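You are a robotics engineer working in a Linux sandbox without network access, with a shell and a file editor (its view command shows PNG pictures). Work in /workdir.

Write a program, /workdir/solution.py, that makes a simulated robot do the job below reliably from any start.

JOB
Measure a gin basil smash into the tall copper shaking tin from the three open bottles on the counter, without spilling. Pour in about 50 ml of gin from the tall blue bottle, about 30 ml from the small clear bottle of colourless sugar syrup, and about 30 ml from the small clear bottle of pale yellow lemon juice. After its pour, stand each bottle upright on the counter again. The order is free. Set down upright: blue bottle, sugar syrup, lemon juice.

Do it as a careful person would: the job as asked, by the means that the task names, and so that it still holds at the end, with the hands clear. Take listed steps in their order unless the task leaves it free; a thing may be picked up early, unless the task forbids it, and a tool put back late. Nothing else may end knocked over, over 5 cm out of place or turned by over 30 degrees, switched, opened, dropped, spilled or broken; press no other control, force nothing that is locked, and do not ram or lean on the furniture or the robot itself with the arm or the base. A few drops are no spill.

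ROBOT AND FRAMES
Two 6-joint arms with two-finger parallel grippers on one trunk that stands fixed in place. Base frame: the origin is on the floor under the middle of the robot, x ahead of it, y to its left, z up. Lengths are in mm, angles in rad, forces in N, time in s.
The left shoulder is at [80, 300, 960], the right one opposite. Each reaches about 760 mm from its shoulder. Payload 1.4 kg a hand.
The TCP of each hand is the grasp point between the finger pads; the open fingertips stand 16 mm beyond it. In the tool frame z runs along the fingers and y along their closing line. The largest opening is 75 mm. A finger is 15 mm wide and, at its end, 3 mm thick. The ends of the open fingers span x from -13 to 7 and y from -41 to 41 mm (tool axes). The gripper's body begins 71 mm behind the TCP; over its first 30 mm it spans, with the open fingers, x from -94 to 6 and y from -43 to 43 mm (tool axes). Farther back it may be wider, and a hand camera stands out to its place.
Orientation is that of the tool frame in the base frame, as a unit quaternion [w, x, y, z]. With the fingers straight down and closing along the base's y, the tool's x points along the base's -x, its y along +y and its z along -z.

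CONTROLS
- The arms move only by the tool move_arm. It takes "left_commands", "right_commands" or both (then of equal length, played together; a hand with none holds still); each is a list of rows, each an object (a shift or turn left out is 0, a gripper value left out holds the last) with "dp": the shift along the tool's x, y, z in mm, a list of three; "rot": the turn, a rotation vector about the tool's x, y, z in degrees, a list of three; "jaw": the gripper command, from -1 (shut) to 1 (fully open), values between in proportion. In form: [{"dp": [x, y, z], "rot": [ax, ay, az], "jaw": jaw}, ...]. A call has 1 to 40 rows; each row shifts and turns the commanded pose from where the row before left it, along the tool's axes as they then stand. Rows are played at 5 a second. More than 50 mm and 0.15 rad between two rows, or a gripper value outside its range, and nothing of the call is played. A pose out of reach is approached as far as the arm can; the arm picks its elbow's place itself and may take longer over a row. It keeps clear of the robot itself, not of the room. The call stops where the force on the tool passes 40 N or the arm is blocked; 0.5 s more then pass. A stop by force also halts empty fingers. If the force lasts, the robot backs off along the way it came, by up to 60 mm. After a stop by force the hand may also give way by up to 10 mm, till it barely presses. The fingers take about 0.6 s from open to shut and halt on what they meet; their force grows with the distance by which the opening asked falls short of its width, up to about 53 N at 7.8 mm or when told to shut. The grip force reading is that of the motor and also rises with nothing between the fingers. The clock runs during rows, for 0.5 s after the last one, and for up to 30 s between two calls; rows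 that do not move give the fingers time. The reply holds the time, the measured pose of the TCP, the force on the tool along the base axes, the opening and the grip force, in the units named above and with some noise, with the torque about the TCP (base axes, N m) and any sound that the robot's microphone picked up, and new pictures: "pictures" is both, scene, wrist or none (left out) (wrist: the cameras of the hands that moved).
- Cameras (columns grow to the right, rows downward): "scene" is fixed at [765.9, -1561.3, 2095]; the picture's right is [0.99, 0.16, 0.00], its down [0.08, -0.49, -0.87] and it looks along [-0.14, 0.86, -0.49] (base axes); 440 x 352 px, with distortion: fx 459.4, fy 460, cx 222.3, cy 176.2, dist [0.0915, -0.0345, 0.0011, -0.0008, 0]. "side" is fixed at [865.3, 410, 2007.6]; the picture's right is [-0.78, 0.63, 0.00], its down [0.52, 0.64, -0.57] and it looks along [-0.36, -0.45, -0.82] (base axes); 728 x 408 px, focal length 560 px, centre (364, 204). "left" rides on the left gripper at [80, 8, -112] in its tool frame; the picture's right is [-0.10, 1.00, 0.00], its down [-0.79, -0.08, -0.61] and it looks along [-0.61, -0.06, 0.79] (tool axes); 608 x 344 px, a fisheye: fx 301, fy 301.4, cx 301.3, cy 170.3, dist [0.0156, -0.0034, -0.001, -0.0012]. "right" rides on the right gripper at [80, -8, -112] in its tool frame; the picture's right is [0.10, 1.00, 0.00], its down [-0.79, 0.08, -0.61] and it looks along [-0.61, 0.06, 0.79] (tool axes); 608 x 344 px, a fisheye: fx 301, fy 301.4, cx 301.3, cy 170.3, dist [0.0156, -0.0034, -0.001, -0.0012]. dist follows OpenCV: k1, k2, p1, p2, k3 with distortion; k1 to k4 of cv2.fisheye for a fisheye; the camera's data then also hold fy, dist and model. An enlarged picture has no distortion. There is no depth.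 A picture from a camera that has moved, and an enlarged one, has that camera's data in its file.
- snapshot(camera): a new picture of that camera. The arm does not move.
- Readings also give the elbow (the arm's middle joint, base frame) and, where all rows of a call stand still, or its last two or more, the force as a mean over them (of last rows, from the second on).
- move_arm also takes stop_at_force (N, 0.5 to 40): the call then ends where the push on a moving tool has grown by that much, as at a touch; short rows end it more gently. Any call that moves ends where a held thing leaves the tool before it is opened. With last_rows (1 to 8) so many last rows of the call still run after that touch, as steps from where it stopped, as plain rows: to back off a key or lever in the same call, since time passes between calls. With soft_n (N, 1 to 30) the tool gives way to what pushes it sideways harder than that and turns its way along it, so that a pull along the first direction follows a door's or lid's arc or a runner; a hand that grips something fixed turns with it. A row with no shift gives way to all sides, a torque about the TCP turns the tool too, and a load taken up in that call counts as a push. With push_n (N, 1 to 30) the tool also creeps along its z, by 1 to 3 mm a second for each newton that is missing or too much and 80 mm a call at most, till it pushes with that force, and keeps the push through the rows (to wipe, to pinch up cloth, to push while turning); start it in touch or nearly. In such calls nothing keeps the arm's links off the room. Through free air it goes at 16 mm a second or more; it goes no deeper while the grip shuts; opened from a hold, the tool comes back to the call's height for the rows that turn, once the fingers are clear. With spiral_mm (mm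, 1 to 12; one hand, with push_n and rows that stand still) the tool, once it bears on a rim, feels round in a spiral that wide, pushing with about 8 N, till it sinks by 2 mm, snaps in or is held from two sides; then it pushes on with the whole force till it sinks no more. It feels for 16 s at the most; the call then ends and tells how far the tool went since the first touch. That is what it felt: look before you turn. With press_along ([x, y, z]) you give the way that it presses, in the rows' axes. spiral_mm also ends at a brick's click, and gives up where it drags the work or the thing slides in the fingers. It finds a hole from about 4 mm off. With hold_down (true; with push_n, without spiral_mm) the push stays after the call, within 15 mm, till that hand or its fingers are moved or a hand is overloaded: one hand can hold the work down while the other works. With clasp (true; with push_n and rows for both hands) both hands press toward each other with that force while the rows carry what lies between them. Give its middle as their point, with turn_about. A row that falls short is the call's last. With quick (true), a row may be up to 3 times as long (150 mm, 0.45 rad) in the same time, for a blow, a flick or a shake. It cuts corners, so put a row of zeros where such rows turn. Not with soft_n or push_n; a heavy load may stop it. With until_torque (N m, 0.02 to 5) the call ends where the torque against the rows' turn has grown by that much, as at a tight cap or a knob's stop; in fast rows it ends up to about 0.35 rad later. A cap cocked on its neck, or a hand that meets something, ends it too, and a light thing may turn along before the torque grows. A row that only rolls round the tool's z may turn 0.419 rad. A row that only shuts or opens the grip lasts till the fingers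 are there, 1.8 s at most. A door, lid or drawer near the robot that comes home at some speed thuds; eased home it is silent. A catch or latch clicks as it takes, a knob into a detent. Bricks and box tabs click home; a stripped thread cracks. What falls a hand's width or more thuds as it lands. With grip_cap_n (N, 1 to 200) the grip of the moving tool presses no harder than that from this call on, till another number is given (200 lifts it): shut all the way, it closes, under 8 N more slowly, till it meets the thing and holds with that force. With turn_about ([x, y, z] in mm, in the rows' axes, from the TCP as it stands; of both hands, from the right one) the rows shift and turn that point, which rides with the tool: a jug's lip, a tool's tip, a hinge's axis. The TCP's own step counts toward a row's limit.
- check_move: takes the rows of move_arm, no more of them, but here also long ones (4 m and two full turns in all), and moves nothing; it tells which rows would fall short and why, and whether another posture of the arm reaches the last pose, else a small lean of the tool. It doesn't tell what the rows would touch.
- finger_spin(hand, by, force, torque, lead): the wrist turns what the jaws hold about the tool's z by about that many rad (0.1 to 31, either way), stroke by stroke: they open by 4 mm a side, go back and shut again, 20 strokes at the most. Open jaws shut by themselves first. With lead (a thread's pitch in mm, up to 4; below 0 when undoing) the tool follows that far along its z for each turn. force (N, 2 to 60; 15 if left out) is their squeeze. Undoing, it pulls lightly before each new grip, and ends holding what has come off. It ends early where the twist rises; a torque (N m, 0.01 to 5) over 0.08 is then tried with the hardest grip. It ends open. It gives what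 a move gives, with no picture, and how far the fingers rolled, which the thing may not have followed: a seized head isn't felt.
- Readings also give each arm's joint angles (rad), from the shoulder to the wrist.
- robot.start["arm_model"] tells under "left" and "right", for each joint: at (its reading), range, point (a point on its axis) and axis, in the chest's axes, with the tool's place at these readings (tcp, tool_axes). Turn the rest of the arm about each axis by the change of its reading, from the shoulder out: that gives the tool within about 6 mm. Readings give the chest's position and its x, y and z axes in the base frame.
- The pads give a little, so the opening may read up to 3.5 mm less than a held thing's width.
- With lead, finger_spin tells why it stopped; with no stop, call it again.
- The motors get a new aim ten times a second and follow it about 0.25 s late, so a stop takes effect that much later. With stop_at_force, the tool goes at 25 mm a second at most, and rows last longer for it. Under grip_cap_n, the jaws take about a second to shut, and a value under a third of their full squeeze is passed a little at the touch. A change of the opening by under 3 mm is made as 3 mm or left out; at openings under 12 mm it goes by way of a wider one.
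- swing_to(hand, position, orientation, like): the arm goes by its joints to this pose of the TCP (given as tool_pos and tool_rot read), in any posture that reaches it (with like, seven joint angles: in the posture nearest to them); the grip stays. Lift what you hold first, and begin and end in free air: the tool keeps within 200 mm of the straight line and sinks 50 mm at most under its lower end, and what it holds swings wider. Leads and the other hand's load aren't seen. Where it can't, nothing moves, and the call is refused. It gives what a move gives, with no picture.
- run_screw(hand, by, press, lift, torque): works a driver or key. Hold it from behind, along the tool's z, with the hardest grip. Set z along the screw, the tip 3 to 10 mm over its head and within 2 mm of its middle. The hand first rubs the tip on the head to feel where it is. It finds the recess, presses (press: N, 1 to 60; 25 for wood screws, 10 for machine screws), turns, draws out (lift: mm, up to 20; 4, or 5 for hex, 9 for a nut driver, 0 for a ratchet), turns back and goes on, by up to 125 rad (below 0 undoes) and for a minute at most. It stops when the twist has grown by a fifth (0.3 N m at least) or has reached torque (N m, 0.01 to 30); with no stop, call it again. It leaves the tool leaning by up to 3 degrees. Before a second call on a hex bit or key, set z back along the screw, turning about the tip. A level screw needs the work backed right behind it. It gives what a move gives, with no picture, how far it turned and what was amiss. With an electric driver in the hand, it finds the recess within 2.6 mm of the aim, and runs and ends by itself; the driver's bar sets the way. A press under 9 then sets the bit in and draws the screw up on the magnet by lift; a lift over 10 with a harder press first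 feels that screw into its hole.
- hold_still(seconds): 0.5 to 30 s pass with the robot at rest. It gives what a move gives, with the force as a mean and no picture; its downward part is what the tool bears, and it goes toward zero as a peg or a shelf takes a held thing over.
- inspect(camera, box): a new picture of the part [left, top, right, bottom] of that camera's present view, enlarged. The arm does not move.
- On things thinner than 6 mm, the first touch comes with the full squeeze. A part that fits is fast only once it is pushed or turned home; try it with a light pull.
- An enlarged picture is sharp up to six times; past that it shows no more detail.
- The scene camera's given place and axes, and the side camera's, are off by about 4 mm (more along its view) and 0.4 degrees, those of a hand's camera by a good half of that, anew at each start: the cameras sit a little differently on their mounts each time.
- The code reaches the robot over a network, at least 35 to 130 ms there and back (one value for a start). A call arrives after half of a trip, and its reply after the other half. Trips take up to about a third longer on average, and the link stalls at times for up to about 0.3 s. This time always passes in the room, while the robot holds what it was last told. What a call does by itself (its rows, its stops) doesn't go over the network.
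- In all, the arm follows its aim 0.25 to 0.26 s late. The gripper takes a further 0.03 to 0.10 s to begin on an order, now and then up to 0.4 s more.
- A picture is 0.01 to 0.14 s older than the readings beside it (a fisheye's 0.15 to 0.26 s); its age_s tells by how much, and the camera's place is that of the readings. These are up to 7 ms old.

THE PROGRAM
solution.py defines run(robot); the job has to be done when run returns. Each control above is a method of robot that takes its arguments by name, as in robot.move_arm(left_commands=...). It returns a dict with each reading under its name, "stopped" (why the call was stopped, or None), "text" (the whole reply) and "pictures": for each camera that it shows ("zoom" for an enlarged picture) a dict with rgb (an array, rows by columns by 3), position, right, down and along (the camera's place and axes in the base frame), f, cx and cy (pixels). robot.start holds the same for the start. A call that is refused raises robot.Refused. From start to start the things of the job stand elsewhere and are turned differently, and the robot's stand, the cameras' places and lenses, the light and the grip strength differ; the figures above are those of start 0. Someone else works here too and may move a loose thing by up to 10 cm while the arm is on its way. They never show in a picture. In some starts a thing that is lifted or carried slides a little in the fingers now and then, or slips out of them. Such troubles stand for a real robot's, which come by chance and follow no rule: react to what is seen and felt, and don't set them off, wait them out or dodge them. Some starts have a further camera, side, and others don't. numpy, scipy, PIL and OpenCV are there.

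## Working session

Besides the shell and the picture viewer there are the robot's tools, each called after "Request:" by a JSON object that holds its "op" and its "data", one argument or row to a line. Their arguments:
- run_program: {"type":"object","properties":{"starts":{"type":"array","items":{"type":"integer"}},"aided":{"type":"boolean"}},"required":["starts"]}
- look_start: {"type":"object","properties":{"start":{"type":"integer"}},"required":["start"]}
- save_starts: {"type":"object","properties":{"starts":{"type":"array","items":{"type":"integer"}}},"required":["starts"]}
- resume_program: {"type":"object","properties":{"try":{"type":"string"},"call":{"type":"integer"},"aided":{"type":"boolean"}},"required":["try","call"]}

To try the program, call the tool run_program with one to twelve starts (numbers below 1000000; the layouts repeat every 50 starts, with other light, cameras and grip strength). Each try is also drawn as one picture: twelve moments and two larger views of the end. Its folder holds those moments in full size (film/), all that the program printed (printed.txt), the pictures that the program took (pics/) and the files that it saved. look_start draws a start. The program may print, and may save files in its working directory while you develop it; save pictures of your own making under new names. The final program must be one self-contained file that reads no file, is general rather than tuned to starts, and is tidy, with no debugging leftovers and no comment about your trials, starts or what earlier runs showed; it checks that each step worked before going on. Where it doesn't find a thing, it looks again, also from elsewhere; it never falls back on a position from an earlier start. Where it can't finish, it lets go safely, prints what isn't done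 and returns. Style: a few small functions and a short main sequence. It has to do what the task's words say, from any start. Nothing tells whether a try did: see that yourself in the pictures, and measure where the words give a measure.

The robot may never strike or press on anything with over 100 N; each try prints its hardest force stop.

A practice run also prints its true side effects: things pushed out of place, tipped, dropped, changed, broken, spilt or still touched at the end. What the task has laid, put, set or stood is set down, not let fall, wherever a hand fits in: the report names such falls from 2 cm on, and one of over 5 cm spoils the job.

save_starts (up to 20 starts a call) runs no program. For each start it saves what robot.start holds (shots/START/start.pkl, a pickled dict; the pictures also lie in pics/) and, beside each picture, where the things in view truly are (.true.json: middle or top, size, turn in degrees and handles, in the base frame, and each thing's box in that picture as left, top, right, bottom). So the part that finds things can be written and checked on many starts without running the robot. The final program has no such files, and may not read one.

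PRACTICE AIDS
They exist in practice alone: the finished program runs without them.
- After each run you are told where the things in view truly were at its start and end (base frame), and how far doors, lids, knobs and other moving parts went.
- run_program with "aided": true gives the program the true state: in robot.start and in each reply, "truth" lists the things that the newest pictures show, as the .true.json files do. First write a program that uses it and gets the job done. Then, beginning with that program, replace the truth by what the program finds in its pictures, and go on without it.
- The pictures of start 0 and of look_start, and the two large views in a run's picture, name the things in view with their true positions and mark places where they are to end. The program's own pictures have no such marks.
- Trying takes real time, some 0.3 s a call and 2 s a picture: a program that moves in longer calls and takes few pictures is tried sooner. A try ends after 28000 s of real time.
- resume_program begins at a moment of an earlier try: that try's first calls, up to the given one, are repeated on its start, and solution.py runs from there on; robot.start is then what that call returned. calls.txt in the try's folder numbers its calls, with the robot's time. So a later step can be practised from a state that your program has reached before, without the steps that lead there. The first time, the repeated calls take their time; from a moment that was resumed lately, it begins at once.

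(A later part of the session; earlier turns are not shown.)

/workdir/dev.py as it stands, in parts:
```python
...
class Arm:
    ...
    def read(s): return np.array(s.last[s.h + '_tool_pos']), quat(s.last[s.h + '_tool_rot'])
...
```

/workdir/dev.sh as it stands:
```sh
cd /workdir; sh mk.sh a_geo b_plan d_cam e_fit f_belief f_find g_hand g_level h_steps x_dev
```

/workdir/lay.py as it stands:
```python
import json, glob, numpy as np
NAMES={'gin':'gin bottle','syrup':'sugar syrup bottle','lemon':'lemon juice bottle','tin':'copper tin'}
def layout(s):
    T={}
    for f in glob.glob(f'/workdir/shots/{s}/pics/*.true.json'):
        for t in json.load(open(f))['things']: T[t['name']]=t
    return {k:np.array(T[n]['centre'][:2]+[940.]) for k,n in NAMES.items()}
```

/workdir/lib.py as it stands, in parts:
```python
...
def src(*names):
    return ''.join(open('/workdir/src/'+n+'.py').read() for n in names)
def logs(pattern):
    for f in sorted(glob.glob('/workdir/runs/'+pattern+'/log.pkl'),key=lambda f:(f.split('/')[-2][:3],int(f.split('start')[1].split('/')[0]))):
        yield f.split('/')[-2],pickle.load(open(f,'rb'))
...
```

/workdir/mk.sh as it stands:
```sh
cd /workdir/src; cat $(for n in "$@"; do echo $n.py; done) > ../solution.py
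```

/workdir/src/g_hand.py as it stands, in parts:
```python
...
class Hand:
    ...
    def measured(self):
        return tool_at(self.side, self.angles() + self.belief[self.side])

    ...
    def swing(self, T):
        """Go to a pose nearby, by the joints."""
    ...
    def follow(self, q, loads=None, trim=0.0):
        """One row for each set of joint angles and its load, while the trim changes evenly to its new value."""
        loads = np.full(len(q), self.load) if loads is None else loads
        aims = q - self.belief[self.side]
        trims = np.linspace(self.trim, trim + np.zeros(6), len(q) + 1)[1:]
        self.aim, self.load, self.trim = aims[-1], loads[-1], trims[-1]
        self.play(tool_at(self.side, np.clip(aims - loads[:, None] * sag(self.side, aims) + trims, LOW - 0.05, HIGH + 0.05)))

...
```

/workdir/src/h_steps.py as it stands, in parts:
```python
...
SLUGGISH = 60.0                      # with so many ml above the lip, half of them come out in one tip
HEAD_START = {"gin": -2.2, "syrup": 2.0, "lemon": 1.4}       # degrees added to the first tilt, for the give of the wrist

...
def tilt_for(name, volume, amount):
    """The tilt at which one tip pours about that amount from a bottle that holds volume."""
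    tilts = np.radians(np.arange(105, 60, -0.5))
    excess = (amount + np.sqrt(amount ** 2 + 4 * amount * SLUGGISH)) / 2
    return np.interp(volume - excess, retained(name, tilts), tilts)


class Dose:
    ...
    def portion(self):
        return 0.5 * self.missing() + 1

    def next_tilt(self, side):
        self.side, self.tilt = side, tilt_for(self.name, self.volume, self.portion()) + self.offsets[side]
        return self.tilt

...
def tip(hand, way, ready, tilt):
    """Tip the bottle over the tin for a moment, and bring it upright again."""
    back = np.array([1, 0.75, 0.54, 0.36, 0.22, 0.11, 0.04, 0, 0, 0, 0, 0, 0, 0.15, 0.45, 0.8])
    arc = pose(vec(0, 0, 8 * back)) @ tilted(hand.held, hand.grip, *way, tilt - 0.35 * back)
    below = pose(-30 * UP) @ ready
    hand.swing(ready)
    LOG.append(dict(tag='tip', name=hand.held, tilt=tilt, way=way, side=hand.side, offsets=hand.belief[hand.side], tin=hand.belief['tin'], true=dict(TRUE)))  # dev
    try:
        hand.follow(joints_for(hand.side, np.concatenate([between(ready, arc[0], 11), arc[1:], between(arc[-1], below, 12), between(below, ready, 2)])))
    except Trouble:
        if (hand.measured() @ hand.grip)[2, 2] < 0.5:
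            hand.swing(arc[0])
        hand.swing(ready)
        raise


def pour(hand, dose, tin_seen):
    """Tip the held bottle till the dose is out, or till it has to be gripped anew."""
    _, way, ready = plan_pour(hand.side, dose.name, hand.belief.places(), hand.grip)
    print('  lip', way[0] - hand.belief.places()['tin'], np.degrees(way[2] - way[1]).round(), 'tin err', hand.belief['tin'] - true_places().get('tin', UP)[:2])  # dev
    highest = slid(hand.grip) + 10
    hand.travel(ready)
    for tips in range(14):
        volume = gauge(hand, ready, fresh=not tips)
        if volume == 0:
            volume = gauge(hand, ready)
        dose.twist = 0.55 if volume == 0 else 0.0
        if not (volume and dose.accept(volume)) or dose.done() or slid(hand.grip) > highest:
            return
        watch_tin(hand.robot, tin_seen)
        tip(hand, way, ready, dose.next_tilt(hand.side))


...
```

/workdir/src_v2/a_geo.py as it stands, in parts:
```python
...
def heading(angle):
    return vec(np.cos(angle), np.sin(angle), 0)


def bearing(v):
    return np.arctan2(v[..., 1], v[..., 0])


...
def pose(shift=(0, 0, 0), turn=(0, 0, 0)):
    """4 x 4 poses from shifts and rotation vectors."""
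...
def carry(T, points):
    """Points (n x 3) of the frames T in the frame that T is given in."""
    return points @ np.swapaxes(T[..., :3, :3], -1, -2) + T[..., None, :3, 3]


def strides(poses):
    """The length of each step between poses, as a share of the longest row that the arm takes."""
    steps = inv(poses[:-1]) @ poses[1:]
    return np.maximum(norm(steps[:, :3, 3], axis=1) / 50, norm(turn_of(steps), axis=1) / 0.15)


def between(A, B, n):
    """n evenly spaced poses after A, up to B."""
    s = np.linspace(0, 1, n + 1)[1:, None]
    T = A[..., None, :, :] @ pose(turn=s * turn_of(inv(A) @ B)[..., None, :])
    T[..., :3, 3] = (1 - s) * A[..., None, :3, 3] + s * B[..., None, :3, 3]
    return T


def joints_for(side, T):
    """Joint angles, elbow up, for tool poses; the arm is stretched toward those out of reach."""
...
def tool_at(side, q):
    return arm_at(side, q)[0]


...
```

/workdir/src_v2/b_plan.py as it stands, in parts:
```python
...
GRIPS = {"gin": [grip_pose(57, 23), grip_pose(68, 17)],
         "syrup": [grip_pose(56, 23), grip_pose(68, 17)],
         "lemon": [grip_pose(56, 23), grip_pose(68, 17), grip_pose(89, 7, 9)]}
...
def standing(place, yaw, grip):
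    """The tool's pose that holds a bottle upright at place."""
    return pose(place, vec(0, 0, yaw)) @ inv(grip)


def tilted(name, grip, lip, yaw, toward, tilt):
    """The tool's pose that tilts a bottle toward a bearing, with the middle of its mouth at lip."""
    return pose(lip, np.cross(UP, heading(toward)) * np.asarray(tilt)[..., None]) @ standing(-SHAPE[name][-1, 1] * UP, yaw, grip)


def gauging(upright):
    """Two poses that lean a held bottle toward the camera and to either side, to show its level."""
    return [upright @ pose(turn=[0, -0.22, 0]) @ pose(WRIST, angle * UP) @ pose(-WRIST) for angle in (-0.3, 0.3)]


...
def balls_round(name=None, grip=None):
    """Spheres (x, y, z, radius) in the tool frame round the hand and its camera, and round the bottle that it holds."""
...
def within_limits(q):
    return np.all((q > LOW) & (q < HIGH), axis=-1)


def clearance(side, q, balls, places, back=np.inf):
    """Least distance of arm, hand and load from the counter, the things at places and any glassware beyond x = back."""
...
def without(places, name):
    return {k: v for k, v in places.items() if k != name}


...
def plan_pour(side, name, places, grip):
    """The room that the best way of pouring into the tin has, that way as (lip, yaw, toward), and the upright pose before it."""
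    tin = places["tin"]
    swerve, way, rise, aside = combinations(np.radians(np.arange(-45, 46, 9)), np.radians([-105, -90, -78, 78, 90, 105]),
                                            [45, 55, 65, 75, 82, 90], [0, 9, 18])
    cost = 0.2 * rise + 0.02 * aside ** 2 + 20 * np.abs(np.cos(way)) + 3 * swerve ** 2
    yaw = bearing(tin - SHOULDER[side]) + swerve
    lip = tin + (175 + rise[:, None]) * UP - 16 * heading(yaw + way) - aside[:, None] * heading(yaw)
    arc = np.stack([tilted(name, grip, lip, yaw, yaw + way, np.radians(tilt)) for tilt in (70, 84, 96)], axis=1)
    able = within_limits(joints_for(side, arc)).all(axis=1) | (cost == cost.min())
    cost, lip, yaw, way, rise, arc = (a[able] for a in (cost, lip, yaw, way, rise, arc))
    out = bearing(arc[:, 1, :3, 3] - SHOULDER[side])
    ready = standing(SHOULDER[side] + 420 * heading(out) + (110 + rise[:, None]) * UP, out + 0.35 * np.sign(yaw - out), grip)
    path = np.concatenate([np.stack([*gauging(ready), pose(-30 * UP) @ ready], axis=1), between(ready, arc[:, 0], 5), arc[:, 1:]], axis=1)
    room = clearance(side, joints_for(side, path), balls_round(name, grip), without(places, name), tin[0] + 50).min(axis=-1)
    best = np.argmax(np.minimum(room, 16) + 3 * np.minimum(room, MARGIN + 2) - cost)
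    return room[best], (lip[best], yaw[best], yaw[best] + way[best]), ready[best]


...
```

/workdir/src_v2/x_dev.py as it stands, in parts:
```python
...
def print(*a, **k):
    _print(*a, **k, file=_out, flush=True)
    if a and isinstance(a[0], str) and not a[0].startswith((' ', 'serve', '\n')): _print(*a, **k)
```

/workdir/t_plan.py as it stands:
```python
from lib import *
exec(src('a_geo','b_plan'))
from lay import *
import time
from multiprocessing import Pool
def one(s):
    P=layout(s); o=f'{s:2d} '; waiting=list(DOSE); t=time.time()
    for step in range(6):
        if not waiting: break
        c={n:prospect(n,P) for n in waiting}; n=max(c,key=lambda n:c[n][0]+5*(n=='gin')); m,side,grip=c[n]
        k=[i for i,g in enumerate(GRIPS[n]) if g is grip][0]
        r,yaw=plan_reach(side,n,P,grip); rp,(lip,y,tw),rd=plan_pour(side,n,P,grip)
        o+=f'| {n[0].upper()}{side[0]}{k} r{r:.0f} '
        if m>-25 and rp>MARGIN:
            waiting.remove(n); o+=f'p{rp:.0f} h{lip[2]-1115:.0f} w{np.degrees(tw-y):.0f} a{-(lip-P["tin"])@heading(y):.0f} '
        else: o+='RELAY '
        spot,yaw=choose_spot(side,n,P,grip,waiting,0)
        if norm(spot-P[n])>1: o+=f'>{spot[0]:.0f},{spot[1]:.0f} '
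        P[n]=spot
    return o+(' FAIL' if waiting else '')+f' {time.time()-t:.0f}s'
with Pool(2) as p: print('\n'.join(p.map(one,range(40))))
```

```bash
cd /workdir/src; python3 - <<'EOF'
p='h_steps.py'; s=open(p).read()
s=s.replace('HEAD_START = {"gin": -2.2, "syrup": 2.0, "lemon": 1.4}       # degrees added to the first tilt, for the give of the wrist','HEAD_START = {"gin": -1.6, "syrup": 2.3, "lemon": 1.8}       # degrees added to the first tilt, for the give of the wrist')
s=s.replace('''    def next_tilt(self, side):
        self.side, self.tilt = side, tilt_for(self.name, self.volume, self.portion()) + self.offsets[side]
''','''    def next_tilt(self, side, fresh):
        """The tilt for the next portion; a little less in a fresh grip."""
        self.side, self.tilt = side, tilt_for(self.name, self.volume, self.portion()) + self.offsets[side] - 0.01 * fresh
''')
s=s.replace("dose.next_tilt(hand.side))","dose.next_tilt(hand.side, fresh=not tips))")
a=s.index('    below = pose(-30 * UP) @ ready'); b=s.index('    except Trouble:\n        if (hand.measured()')
s=s[:a]+'''    q, start, below = (joints_for(hand.side, T) for T in (arc, ready, pose(-30 * UP) @ ready))
    hand.swing(ready)
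    LOG.append(dict(tag='tip', name=hand.held, tilt=tilt, way=way, side=hand.side, offsets=hand.belief[hand.side], tin=hand.belief['tin'], true=dict(TRUE)))  # dev
    try:
        hand.follow(np.concatenate([np.linspace(start, q[0], 12)[1:-1], q, np.linspace(q[-1], below, 13)[1:], [(below + start) / 2, start]]))
'''+s[b:]
open(p,'w').write(s)
p='b_plan.py'; s=open(p).read()
old='''    path = np.concatenate([np.stack([*gauging(ready), pose(-30 * UP) @ ready], axis=1), between(ready, arc[:, 0], 5), arc[:, 1:]], axis=1)
    room = clearance(side, joints_for(side, path), balls_round(name, grip), without(places, name), tin[0] + 50).min(axis=-1)
'''
new='''    stops = joints_for(side, np.array([*gauging(ready), pose(-30 * UP) @ ready, *arc]))
    path = np.concatenate([stops, np.linspace(stops[2], stops[3], 8)[1:-1]])
    room = clearance(side, path, balls_round(name, grip), without(places, name), tin[0] + 50).min(axis=0)
'''
assert old in s
s=s.replace(old,new)
s=s.replace('''    arc = np.stack([tilted(name, grip, lip, yaw, yaw + way, np.radians(tilt)) for tilt in (70, 84, 96)], axis=1)
    able = within_limits(joints_for(side, arc)).all(axis=1) | (cost == cost.min())
    cost, lip, yaw, way, rise, arc = (a[able] for a in (cost, lip, yaw, way, rise, arc))
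    out = bearing(arc[:, 1, :3, 3] - SHOULDER[side])
''','''    arc = np.array([tilted(name, grip, lip, yaw, yaw + way, np.radians(tilt)) for tilt in (70, 84, 96)])
    able = within_limits(joints_for(side, arc)).all(axis=0) | (cost == cost.min())
    cost, lip, yaw, way, rise, arc = *(a[able] for a in (cost, lip, yaw, way, rise)), arc[:, able]
    out = bearing(arc[1, :, :3, 3] - SHOULDER[side])
''')
open(p,'w').write(s)
EOF
cd ..; cat > t20.py <<'EOF'
from lib import *
exec(src('a_geo','b_plan'))
from lay import *
for n,L in logs(sys.argv[1]):
    lv=None; seen=set()
    for e in L:
        if e['tag']=='level': lv=e
        if e['tag']=='tip' and e['name'] not in seen:
            seen.add(e['name'])
            name,side,grip,way,tilt=e['name'],e['side'],lv['grip'],e['way'],e['tilt']
            tin=np.r_[e['tin'],940]
            lip,yaw,toward=way
            out=bearing(tilted(name,GRIPS[name][0],*way,np.radians(84))[:3,3]-SHOULDER[side]); rise=lip[2]-1115
            ready=standing(SHOULDER[side]+420*heading(out)+(110+rise)*UP,out+.35*np.sign(yaw-out),GRIPS[name][0])
            back=np.array([1, 0.75, 0.54, 0.36, 0.22, 0.11, 0.04, 0, 0, 0, 0, 0, 0, 0.15, 0.45, 0.8])
            arc = pose(vec(0, 0, 8 * back)) @ tilted(name, grip, *way, tilt - 0.35 * back)
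            q, start, below = (joints_for(side, T) for T in (arc, ready, pose(-30 * UP) @ ready))
            q=np.concatenate([np.linspace(start, q[0], 12)[1:-1], q, np.linspace(q[-1], below, 13)[1:], [(below + start) / 2, start]])
            P=tool_at(side,q)
            balls=balls_round(name,grip)
            X=carry(P,balls[:,:3])-tin
            d=np.hypot(np.maximum(np.hypot(X[...,0],X[...,1])-43.2,0),np.maximum(X[...,2]-175,0))-balls[:,3]
            k,b=np.unravel_index(d.argmin(),d.shape)
            tl=np.degrees(np.arccos((P@grip)[:,2,2]))
            print(n[4:],name,side,len(q),'rise',rise,'tilt %.0f'%np.degrees(tilt),'min %.0f row %d ball %d'%(d.min(),k,b),'dq',np.degrees(np.abs(np.diff(q,axis=0)).max(0)).round(),'stride %.2f'%strides(P).max(),tl[[0,3,6,8,9,10,11,25,26,28,31]].round())
            if len(sys.argv)>2 and name==sys.argv[2]: print(np.c_[np.degrees(q),d.min(1),d.argmin(1),tl])
EOF
python3 t20.py '045*'; python3 t_plan.py
```

```text
start24 gin left 40 rise 45.0 tilt 87 min 22 row 10 ball 23 dq [ 1.  4.  4.  5.  3. 11.] stride 0.82 [ 7. 25. 44. 55. 61. 67. 72. 71. 65. 54. 37.]
start24 syrup right 40 rise 82.0 tilt 92 min 27 row 10 ball 11 dq [2. 5. 5. 5. 5. 8.] stride 0.86 [ 7. 29. 49. 61. 67. 72. 77. 76. 71. 60. 42.]
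start24 lemon left 40 rise 82.0 tilt 93 min 29 row 10 ball 10 dq [2. 5. 5. 4. 5. 8.] stride 0.86 [ 8. 29. 49. 61. 67. 72. 77. 76. 71. 60. 42.]
start26 gin left 40 rise 45.0 tilt 88 min 23 row 10 ball 23 dq [1. 5. 4. 4. 3. 7.] stride 0.82 [ 7. 26. 45. 57. 62. 68. 73. 72. 67. 55. 38.]
start26 lemon left 40 rise 82.0 tilt 91 min 27 row 10 ball 10 dq [2. 4. 5. 4. 4. 7.] stride 0.82 [ 7. 28. 47. 59. 65. 71. 76. 75. 69. 58. 40.]
start26 syrup right 40 rise 75.0 tilt 92 min 23 row 10 ball 11 dq [1. 5. 5. 4. 4. 7.] stride 0.83 [ 7. 28. 48. 60. 66. 72. 77. 76. 71. 59. 41.]
start27 gin left 40 rise 45.0 tilt 88 min 23 row 10 ball 23 dq [1. 4. 4. 4. 1. 9.] stride 0.82 [ 6. 25. 44. 56. 62. 68. 73. 72. 66. 54. 37.]
start27 syrup right 40 rise 82.0 tilt 91 min 26 row 10 ball 11 dq [2. 4. 5. 4. 4. 7.] stride 0.82 [ 7. 28. 48. 60. 66. 71. 76. 75. 70. 59. 40.]
start27 lemon left 40 rise 82.0 tilt 92 min 28 row 10 ball 10 dq [2. 5. 5. 4. 5. 8.] stride 0.85 [ 7. 29. 49. 61. 66. 72. 77. 76. 71. 59. 41.]
start28 gin right 40 rise 45.0 tilt 87 min 22 row 10 ball 23 dq [2. 4. 4. 4. 5. 8.] stride 0.82 [ 7. 27. 45. 56. 61. 66. 71. 70. 66. 55. 39.]
start28 syrup right 40 rise 82.0 tilt 91 min 26 row 10 ball 11 dq [2. 4. 5. 4. 4. 7.] stride 0.82 [ 7. 28. 47. 59. 65. 70. 76. 74. 69. 58. 40.]
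start28 lemon left 40 rise 82.0 tilt 92 min 27 row 10 ball 10 dq [2. 4. 5. 4. 4. 7.] stride 0.83 [ 7. 28. 48. 60. 66. 72. 77. 76. 71. 59. 41.]
start29 gin left 40 rise 45.0 tilt 86 min 21 row 10 ball 23 dq [ 1.  4.  4.  3.  2. 10.] stride 0.82 [ 7. 25. 43. 55. 60. 66. 71. 70. 64. 53. 36.]
start29 syrup right 40 rise 82.0 tilt 91 min 26 row 10 ball 11 dq [1. 5. 5. 4. 4. 7.] stride 0.82 [ 7. 28. 47. 59. 65. 71. 76. 75. 69. 58. 40.]
start29 lemon left 40 rise 75.0 tilt 91 min 25 row 10 ball 10 dq [2. 5. 5. 4. 5. 8.] stride 0.84 [ 8. 29. 48. 60. 66. 71. 76. 75. 70. 59. 41.]
start30 gin right 40 rise 45.0 tilt 87 min 22 row 10 ball 23 dq [ 1.  3.  4.  4.  3. 10.] stride 0.82 [ 7. 25. 43. 55. 61. 67. 72. 71. 65. 54. 37.]
start30 syrup right 40 rise 82.0 tilt 90 min 25 row 10 ball 11 dq [1. 4. 5. 4. 4. 7.] stride 0.82 [ 7. 28. 47. 59. 64. 70. 75. 74. 69. 57. 40.]
start30 lemon right 40 rise 82.0 tilt 92 min 27 row 10 ball 11 dq [2. 4. 5. 4. 4. 7.] stride 0.83 [ 7. 28. 48. 60. 66. 72. 77. 76. 70. 59. 41.]
start31 gin right 40 rise 45.0 tilt 87 min 22 row 10 ball 23 dq [2. 3. 4. 5. 4. 7.] stride 0.82 [ 7. 26. 45. 56. 61. 67. 72. 71. 66. 55. 38.]
start31 syrup right 40 rise 82.0 tilt 91 min 25 row 10 ball 10 dq [1. 4. 5. 4. 2. 6.] stride 0.82 [ 7. 27. 46. 59. 65. 71. 76. 75. 69. 57. 39.]
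start31 lemon left 40 rise 75.0 tilt 92 min 22 row 10 ball 10 dq [2. 5. 5. 4. 5. 8.] stride 0.85 [ 7. 29. 49. 61. 66. 72. 77. 76. 71. 59. 41.]
start32 gin left 40 rise 45.0 tilt 88 min 23 row 10 ball 23 dq [ 1.  4.  4.  4.  3. 10.] stride 0.82 [ 7. 26. 44. 56. 62. 68. 73. 72. 66. 55. 37.]
start32 syrup right 40 rise 75.0 tilt 91 min 28 row 10 ball 11 dq [0. 5. 5. 5. 1. 9.] stride 0.82 [ 6. 26. 46. 59. 65. 71. 76. 75. 69. 57. 38.]
start32 lemon left 40 rise 75.0 tilt 91 min 25 row 10 ball 10 dq [1. 5. 5. 4. 4. 7.] stride 0.82 [ 7. 28. 48. 60. 65. 71. 76. 75. 70. 58. 40.]
start33 gin right 40 rise 45.0 tilt 87 min 22 row 10 ball 23 dq [2. 5. 4. 3. 4. 7.] stride 0.82 [ 7. 26. 45. 56. 61. 67. 72. 71. 66. 55. 38.]
start33 syrup right 40 rise 75.0 tilt 91 min 23 row 10 ball 11 dq [2. 5. 5. 4. 5. 8.] stride 0.84 [ 8. 29. 48. 60. 66. 71. 76. 75. 70. 59. 41.]
start33 lemon right 40 rise 75.0 tilt 90 min 21 row 10 ball 10 dq [2. 5. 5. 4. 5. 8.] stride 0.83 [ 7. 28. 47. 59. 65. 70. 75. 74. 69. 58. 40.]
start34 gin left 40 rise 45.0 tilt 87 min 22 row 10 ball 23 dq [ 1.  5.  4.  4.  2. 10.] stride 0.82 [ 7. 26. 44. 56. 61. 67. 72. 71. 66. 54. 37.]
start34 syrup right 40 rise 82.0 tilt 91 min 26 row 10 ball 11 dq [2. 4. 5. 4. 4. 7.] stride 0.82 [ 7. 28. 47. 59. 65. 71. 76. 75. 69. 58. 40.]
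start34 lemon right 40 rise 82.0 tilt 91 min 29 row 10 ball 10 dq [1. 4. 5. 4. 4. 7.] stride 0.82 [ 7. 28. 47. 59. 65. 71. 76. 75. 69. 58. 40.]
start35 gin right 40 rise 45.0 tilt 88 min 23 row 10 ball 23 dq [1. 3. 4. 4. 1. 9.] stride 0.82 [ 6. 25. 43. 55. 61. 67. 73. 72. 66. 54. 36.]
start35 syrup right 40 rise 82.0 tilt 90 min 27 row 10 ball 10 dq [2. 4. 5. 4. 4. 7.] stride 0.82 [ 7. 27. 47. 59. 65. 70. 75. 74. 69. 58. 39.]
start35 lemon left 40 rise 75.0 tilt 91 min 25 row 10 ball 10 dq [1. 5. 5. 4. 4. 7.] stride 0.82 [ 7. 28. 47. 60. 66. 71. 76. 75. 70. 58. 40.]
start36 gin left 40 rise 45.0 tilt 87 min 22 row 10 ball 23 dq [2. 4. 4. 4. 5. 8.] stride 0.82 [ 7. 27. 46. 57. 62. 67. 72. 71. 66. 56. 39.]
start36 lemon left 40 rise 82.0 tilt 92 min 28 row 10 ball 10 dq [1. 4. 5. 4. 4. 7.] stride 0.83 [ 7. 28. 48. 60. 66. 72. 77. 76. 71. 59. 40.]
start36 syrup right 40 rise 82.0 tilt 92 min 28 row 10 ball 11 dq [1. 5. 5. 4. 4. 7.] stride 0.83 [ 7. 28. 48. 60. 66. 72. 77. 76. 70. 59. 40.]
 0 | Gr0 r30 p18 h45 w-90 a-0 | Sr0 r29 p19 h82 w90 a0 | Ll0 r-100 RELAY >530,142 | Ll0 r29 p19 h82 w-90 a-0  28s
 1 | Gr0 r30 p18 h45 w-90 a-0 | Ll0 r29 p19 h82 w-90 a-0 | Sr0 r29 p18 h82 w-90 a-0  22s
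 2 | Gl0 r30 p18 h45 w90 a0 >450,296 | Sl0 r29 p19 h82 w90 a0 | Ll0 r26 p19 h82 w90 a0  10s
 3 | Gr0 r30 p18 h45 w-90 a-0 >450,-89 | Sr0 r29 p19 h82 w-90 a-0 | Ll0 r29 p19 h82 w-90 a0  27s
 4 | Gr0 r30 p18 h45 w-90 a0 >450,-89 | Sr0 r29 p19 h82 w-90 a0 | Ll0 r27 p19 h82 w-90 a0  27s
 5 | Gl0 r30 p18 h45 w90 a0 >450,-12 | Ll0 r29 p19 h82 w-90 a0 | Sr0 r29 p19 h82 w90 a-0  17s
 6 | Gl0 r30 p18 h45 w90 a9 | Sr0 r29 p15 h75 w-90 a9 | Ll0 r28 RELAY >530,-12 | Lr0 r29 p15 h75 w-90 a9  9s
 7 | Gr0 r30 p18 h45 w-90 a-0 >450,65 | Ll0 r25 p19 h82 w-90 a0 | Sr0 r29 p19 h82 w90 a0  19s
 8 | Gl0 r30 p18 h45 w90 a0 >450,-12 | Ll0 r29 p15 h75 w-90 a9 | Sr0 r29 p11 h65 w90 a18  9s
 9 | Gr0 r30 p18 h45 w-90 a0 >450,219 | Sl0 r29 p19 h82 w90 a-0 >530,-166 | Ll0 r24 p19 h82 w90 a-0  11s
10 | Gr0 r28 p18 h45 w-90 a0 | Sr0 r26 p19 h82 w-90 a0 | Ll0 r29 p19 h82 w-90 a0  30s
11 | Gl0 r30 p18 h45 w90 a0 | Ll0 r29 p19 h82 w-90 a-0 | Sr0 r29 p19 h82 w90 a0  14s
12 | Gr0 r30 p18 h45 w-90 a0 | Sl0 r29 p18 h75 w90 a18 >530,-12 | Ll0 r29 p18 h75 w-90 a18  5s
13 | Gr0 r30 p18 h45 w-90 a-0 | Ll0 r29 p19 h82 w-90 a-0 | Sr0 r25 p19 h82 w-90 a-0  20s
14 | Gl0 r30 p18 h45 w90 a-0 | Sr0 r29 p18 h75 w90 a18 | Ll1 r27 p12 h55 w-90 a18  6s
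15 | Gl0 r30 p18 h45 w90 a-0 | Ll0 r29 p20 h90 w-105 a14 | Sr0 r29 p19 h82 w90 a-0  14s
16 | Gr0 r26 p18 h45 w-90 a-0 | Ll0 r29 p20 h90 w-105 a14 | Sr0 r29 p19 h82 w90 a0  11s
17 | Gl0 r30 p18 h45 w90 a0 | Ll0 r29 p19 h82 w-90 a-0 >530,142 | Sr0 r29 p19 h82 w90 a0 >530,-243  24s
18 | Gl0 r30 p18 h45 w90 a0 | Ll0 r29 p19 h82 w-90 a-0 | Sr0 r29 p19 h82 w90 a0  20s
19 | Gr0 r30 p18 h45 w-90 a0 >450,-89 | Ll0 r29 p11 h65 w-90 a18 | Sr0 r27 RELAY >530,65 | Sl0 r29 p11 h65 w90 a18  5s
20 | Gr0 r30 p18 h45 w-90 a-0 | Ll0 r29 p19 h82 w-90 a-0 | Sr0 r29 p19 h82 w90 a0  19s
21 | Gl0 r30 p18 h45 w90 a0 | Ll0 r26 p19 h82 w-90 a0 >530,142 | Sl0 r26 p19 h82 w-90 a0  11s
22 | Gr0 r30 p18 h45 w-90 a0 >450,-12 | Sr0 r29 p19 h82 w90 a-0 | Ll0 r29 p19 h82 w-90 a-0  15s
23 | Gr0 r30 p18 h45 w-90 a0 >530,65 | Ll0 r29 p19 h82 w90 a-0 | Sr0 r16 p19 h82 w90 a-0 >530,-166  21s
24 | Gr0 r30 p18 h45 w-90 a0 >530,65 | Sr0 r29 p19 h82 w90 a0 | Ll0 r29 p18 h75 w-90 a18  13s
25 | Gr0 r30 p18 h45 w-90 a-0 >450,-89 | Ll0 r29 p19 h82 w-90 a0 | Sr0 r24 p19 h82 w-90 a-0 >530,-166  19s
26 | Gr0 r30 p18 h45 w-90 a-0 >530,-320 | Lr0 r29 p19 h82 w-90 a-0 >530,-12 | Sr0 r29 p19 h82 w90 a-0  17s
27 | Gr0 r30 p18 h45 w-90 a0 >450,-12 | Sr0 r29 p19 h82 w90 a-0 | Ll0 r29 p18 h82 w-90 a0  18s
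28 | Gr0 r30 p18 h45 w-90 a-0 | Ll0 r29 p19 h82 w-90 a0 | Sr0 r29 p19 h82 w90 a-0  18s
29 | Gr0 r30 p18 h45 w-90 a0 >450,-12 | Sr0 r29 p19 h82 w90 a-0 | Ll0 r29 p18 h75 w-90 a18  14s
30 | Gr0 r30 p18 h45 w-90 a0 >530,-12 | Sr0 r29 p19 h82 w90 a-0 | Ll0 r29 p18 h75 w-90 a18  17s
31 | Gr0 r30 p18 h45 w-90 a0 >450,-166 | Sr0 r29 p19 h82 w-90 a0 | Ll0 r29 p15 h75 w-90 a9  22s
32 | Gl0 r30 p18 h45 w90 a0 >530,65 | Ll0 r29 p18 h75 w-90 a18 | Sr0 r29 p18 h75 w90 a18  8s
33 | Gr0 r30 p18 h45 w-90 a-0 | Sr0 r29 p15 h75 w90 a9 | Ll0 r29 RELAY >530,219 | Lr0 r27 p18 h82 w90 a9 >450,219  8s
34 | Gr0 r30 p18 h45 w-90 a-0 >450,142 | Sr0 r29 p19 h82 w90 a-0 | Lr0 r29 p19 h82 w-90 a0  12s
35 | Gr0 r30 p17 h45 w90 a0 >530,-166 | Sr0 r29 p19 h82 w-90 a-0 | Ll0 r29 p18 h75 w-90 a18  14s
36 | Gr0 r30 p18 h45 w-90 a0 | Sr0 r29 p19 h82 w90 a-0 | Ll0 r29 p19 h82 w-90 a0  19s
37 | Gr0 r30 p18 h45 w-90 a-0 >450,-12 | Sr0 r29 p19 h82 w90 a-0 | Ll0 r29 p19 h82 w-90 a0  12s
38 | Gl0 r30 p18 h45 w90 a0 | Sr0 r29 p19 h82 w90 a-0 | Lr0 r29 p19 h82 w90 a-0  17s
39 | Gl0 r30 p18 h45 w90 a-0 | Sr0 r29 p20 h90 w105 a14 | Ll0 r29 p19 h82 w-90 a0  10s
```

```bash
cd /workdir; sh dev.sh; grep -l "not standing\|been moved" runs/*/dev.txt runs/*/printed.txt; python3 -c "
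from lay import *
for s in range(40):
    P=layout(s); print(s,{k:v[:2].astype(int).tolist() for k,v in P.items()}, 'reach', [int(min(np.hypot(P[k][0]-60,P[k][1]-y) for y in (300,-300))) for k in ('syrup','lemon','tin')])
"
```

```text
runs/032_start4/printed.txt
runs/036_start1/printed.txt
runs/036_start3/printed.txt
0 {'gin': [490, 4], 'syrup': [526, -210], 'lemon': [759, 20], 'tin': [633, 29]} reach [474, 752, 633]
1 {'gin': [465, -115], 'syrup': [526, -280], 'lemon': [575, 296], 'tin': [594, -28]} reach [466, 515, 599]
2 {'gin': [478, -34], 'syrup': [510, -162], 'lemon': [546, 211], 'tin': [686, 64]} reach [470, 494, 669]
3 {'gin': [416, -59], 'syrup': [590, -219], 'lemon': [526, 282], 'tin': [579, 87]} reach [536, 466, 561]
4 {'gin': [447, -38], 'syrup': [679, -82], 'lemon': [680, 205], 'tin': [592, 89]} reach [656, 627, 572]
5 {'gin': [477, 47], 'syrup': [509, -143], 'lemon': [639, 215], 'tin': [648, -35]} reach [475, 585, 644]
6 {'gin': [417, 98], 'syrup': [532, -237], 'lemon': [689, 102], 'tin': [716, -72]} reach [476, 659, 694]
7 {'gin': [479, 122], 'syrup': [514, -119], 'lemon': [657, 150], 'tin': [608, 32]} reach [488, 615, 610]
8 {'gin': [481, -104], 'syrup': [672, -153], 'lemon': [572, 129], 'tin': [694, 23]} reach [629, 539, 691]
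9 {'gin': [455, 76], 'syrup': [529, -129], 'lemon': [623, 249], 'tin': [687, 64]} reach [499, 565, 669]
10 {'gin': [557, -58], 'syrup': [594, -167], 'lemon': [627, 199], 'tin': [568, 61]} reach [550, 575, 561]
11 {'gin': [436, -9], 'syrup': [494, -117], 'lemon': [474, 210], 'tin': [591, 21]} reach [471, 423, 599]
12 {'gin': [472, -117], 'syrup': [620, -103], 'lemon': [646, 199], 'tin': [717, 38]} reach [593, 594, 707]
13 {'gin': [424, -193], 'syrup': [612, -198], 'lemon': [539, 165], 'tin': [453, -8]} reach [561, 497, 489]
14 {'gin': [587, -9], 'syrup': [579, -196], 'lemon': [562, 227], 'tin': [712, -22]} reach [529, 507, 708]
15 {'gin': [460, -75], 'syrup': [459, -287], 'lemon': [541, 88], 'tin': [662, -85]} reach [399, 525, 639]
16 {'gin': [417, -51], 'syrup': [428, -186], 'lemon': [623, 169], 'tin': [679, -61]} reach [385, 578, 663]
17 {'gin': [434, -60], 'syrup': [732, -194], 'lemon': [732, 109], 'tin': [571, -119]} reach [680, 698, 542]
18 {'gin': [475, 68], 'syrup': [672, -76], 'lemon': [563, 194], 'tin': [632, 58]} reach [651, 514, 621]
19 {'gin': [463, -119], 'syrup': [695, -64], 'lemon': [635, 259], 'tin': [725, 47]} reach [677, 576, 711]
20 {'gin': [475, -93], 'syrup': [547, -259], 'lemon': [690, 173], 'tin': [608, -116]} reach [488, 642, 578]
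21 {'gin': [366, 187], 'syrup': [611, -46], 'lemon': [471, 236], 'tin': [672, 140]} reach [606, 415, 632]
22 {'gin': [476, -60], 'syrup': [578, -117], 'lemon': [501, 178], 'tin': [664, 1]} reach [549, 457, 673]
23 {'gin': [487, 4], 'syrup': [641, -173], 'lemon': [691, 198], 'tin': [632, -84]} reach [594, 639, 611]
24 {'gin': [483, 122], 'syrup': [513, -137], 'lemon': [553, 225], 'tin': [672, 4]} reach [481, 498, 679]
25 {'gin': [458, -24], 'syrup': [585, -68], 'lemon': [664, 265], 'tin': [615, 70]} reach [573, 605, 600]
26 {'gin': [533, -105], 'syrup': [662, -153], 'lemon': [552, 26], 'tin': [659, 32]} reach [619, 563, 656]
27 {'gin': [453, 78], 'syrup': [528, -211], 'lemon': [578, 244], 'tin': [652, -49]} reach [476, 521, 643]
28 {'gin': [460, -48], 'syrup': [502, -225], 'lemon': [577, 196], 'tin': [634, 25]} reach [448, 527, 636]
29 {'gin': [547, 8], 'syrup': [595, -163], 'lemon': [574, 192], 'tin': [674, -48]} reach [552, 525, 663]
30 {'gin': [442, -80], 'syrup': [653, -196], 'lemon': [552, 103], 'tin': [663, -51]} reach [602, 529, 652]
31 {'gin': [448, -148], 'syrup': [661, -269], 'lemon': [603, 183], 'tin': [640, -75]} reach [601, 555, 622]
32 {'gin': [428, -56], 'syrup': [530, -202], 'lemon': [635, 130], 'tin': [695, 14]} reach [480, 599, 696]
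33 {'gin': [499, 34], 'syrup': [515, -196], 'lemon': [596, 199], 'tin': [726, -107]} reach [466, 545, 693]
34 {'gin': [391, -90], 'syrup': [520, -255], 'lemon': [609, 64], 'tin': [680, -81]} reach [462, 597, 657]
35 {'gin': [487, 128], 'syrup': [453, -86], 'lemon': [540, 237], 'tin': [665, -55]} reach [447, 484, 652]
36 {'gin': [416, 80], 'syrup': [625, -129], 'lemon': [715, 162], 'tin': [655, 18]} reach [590, 669, 658]
37 {'gin': [487, 46], 'syrup': [577, -230], 'lemon': [499, 145], 'tin': [663, -20]} reach [521, 465, 664]
38 {'gin': [409, -74], 'syrup': [502, -306], 'lemon': [554, 130], 'tin': [655, -52]} reach [442, 522, 644]
39 {'gin': [432, 64], 'syrup': [529, -253], 'lemon': [609, 317], 'tin': [677, 65]} reach [471, 549, 660]
```

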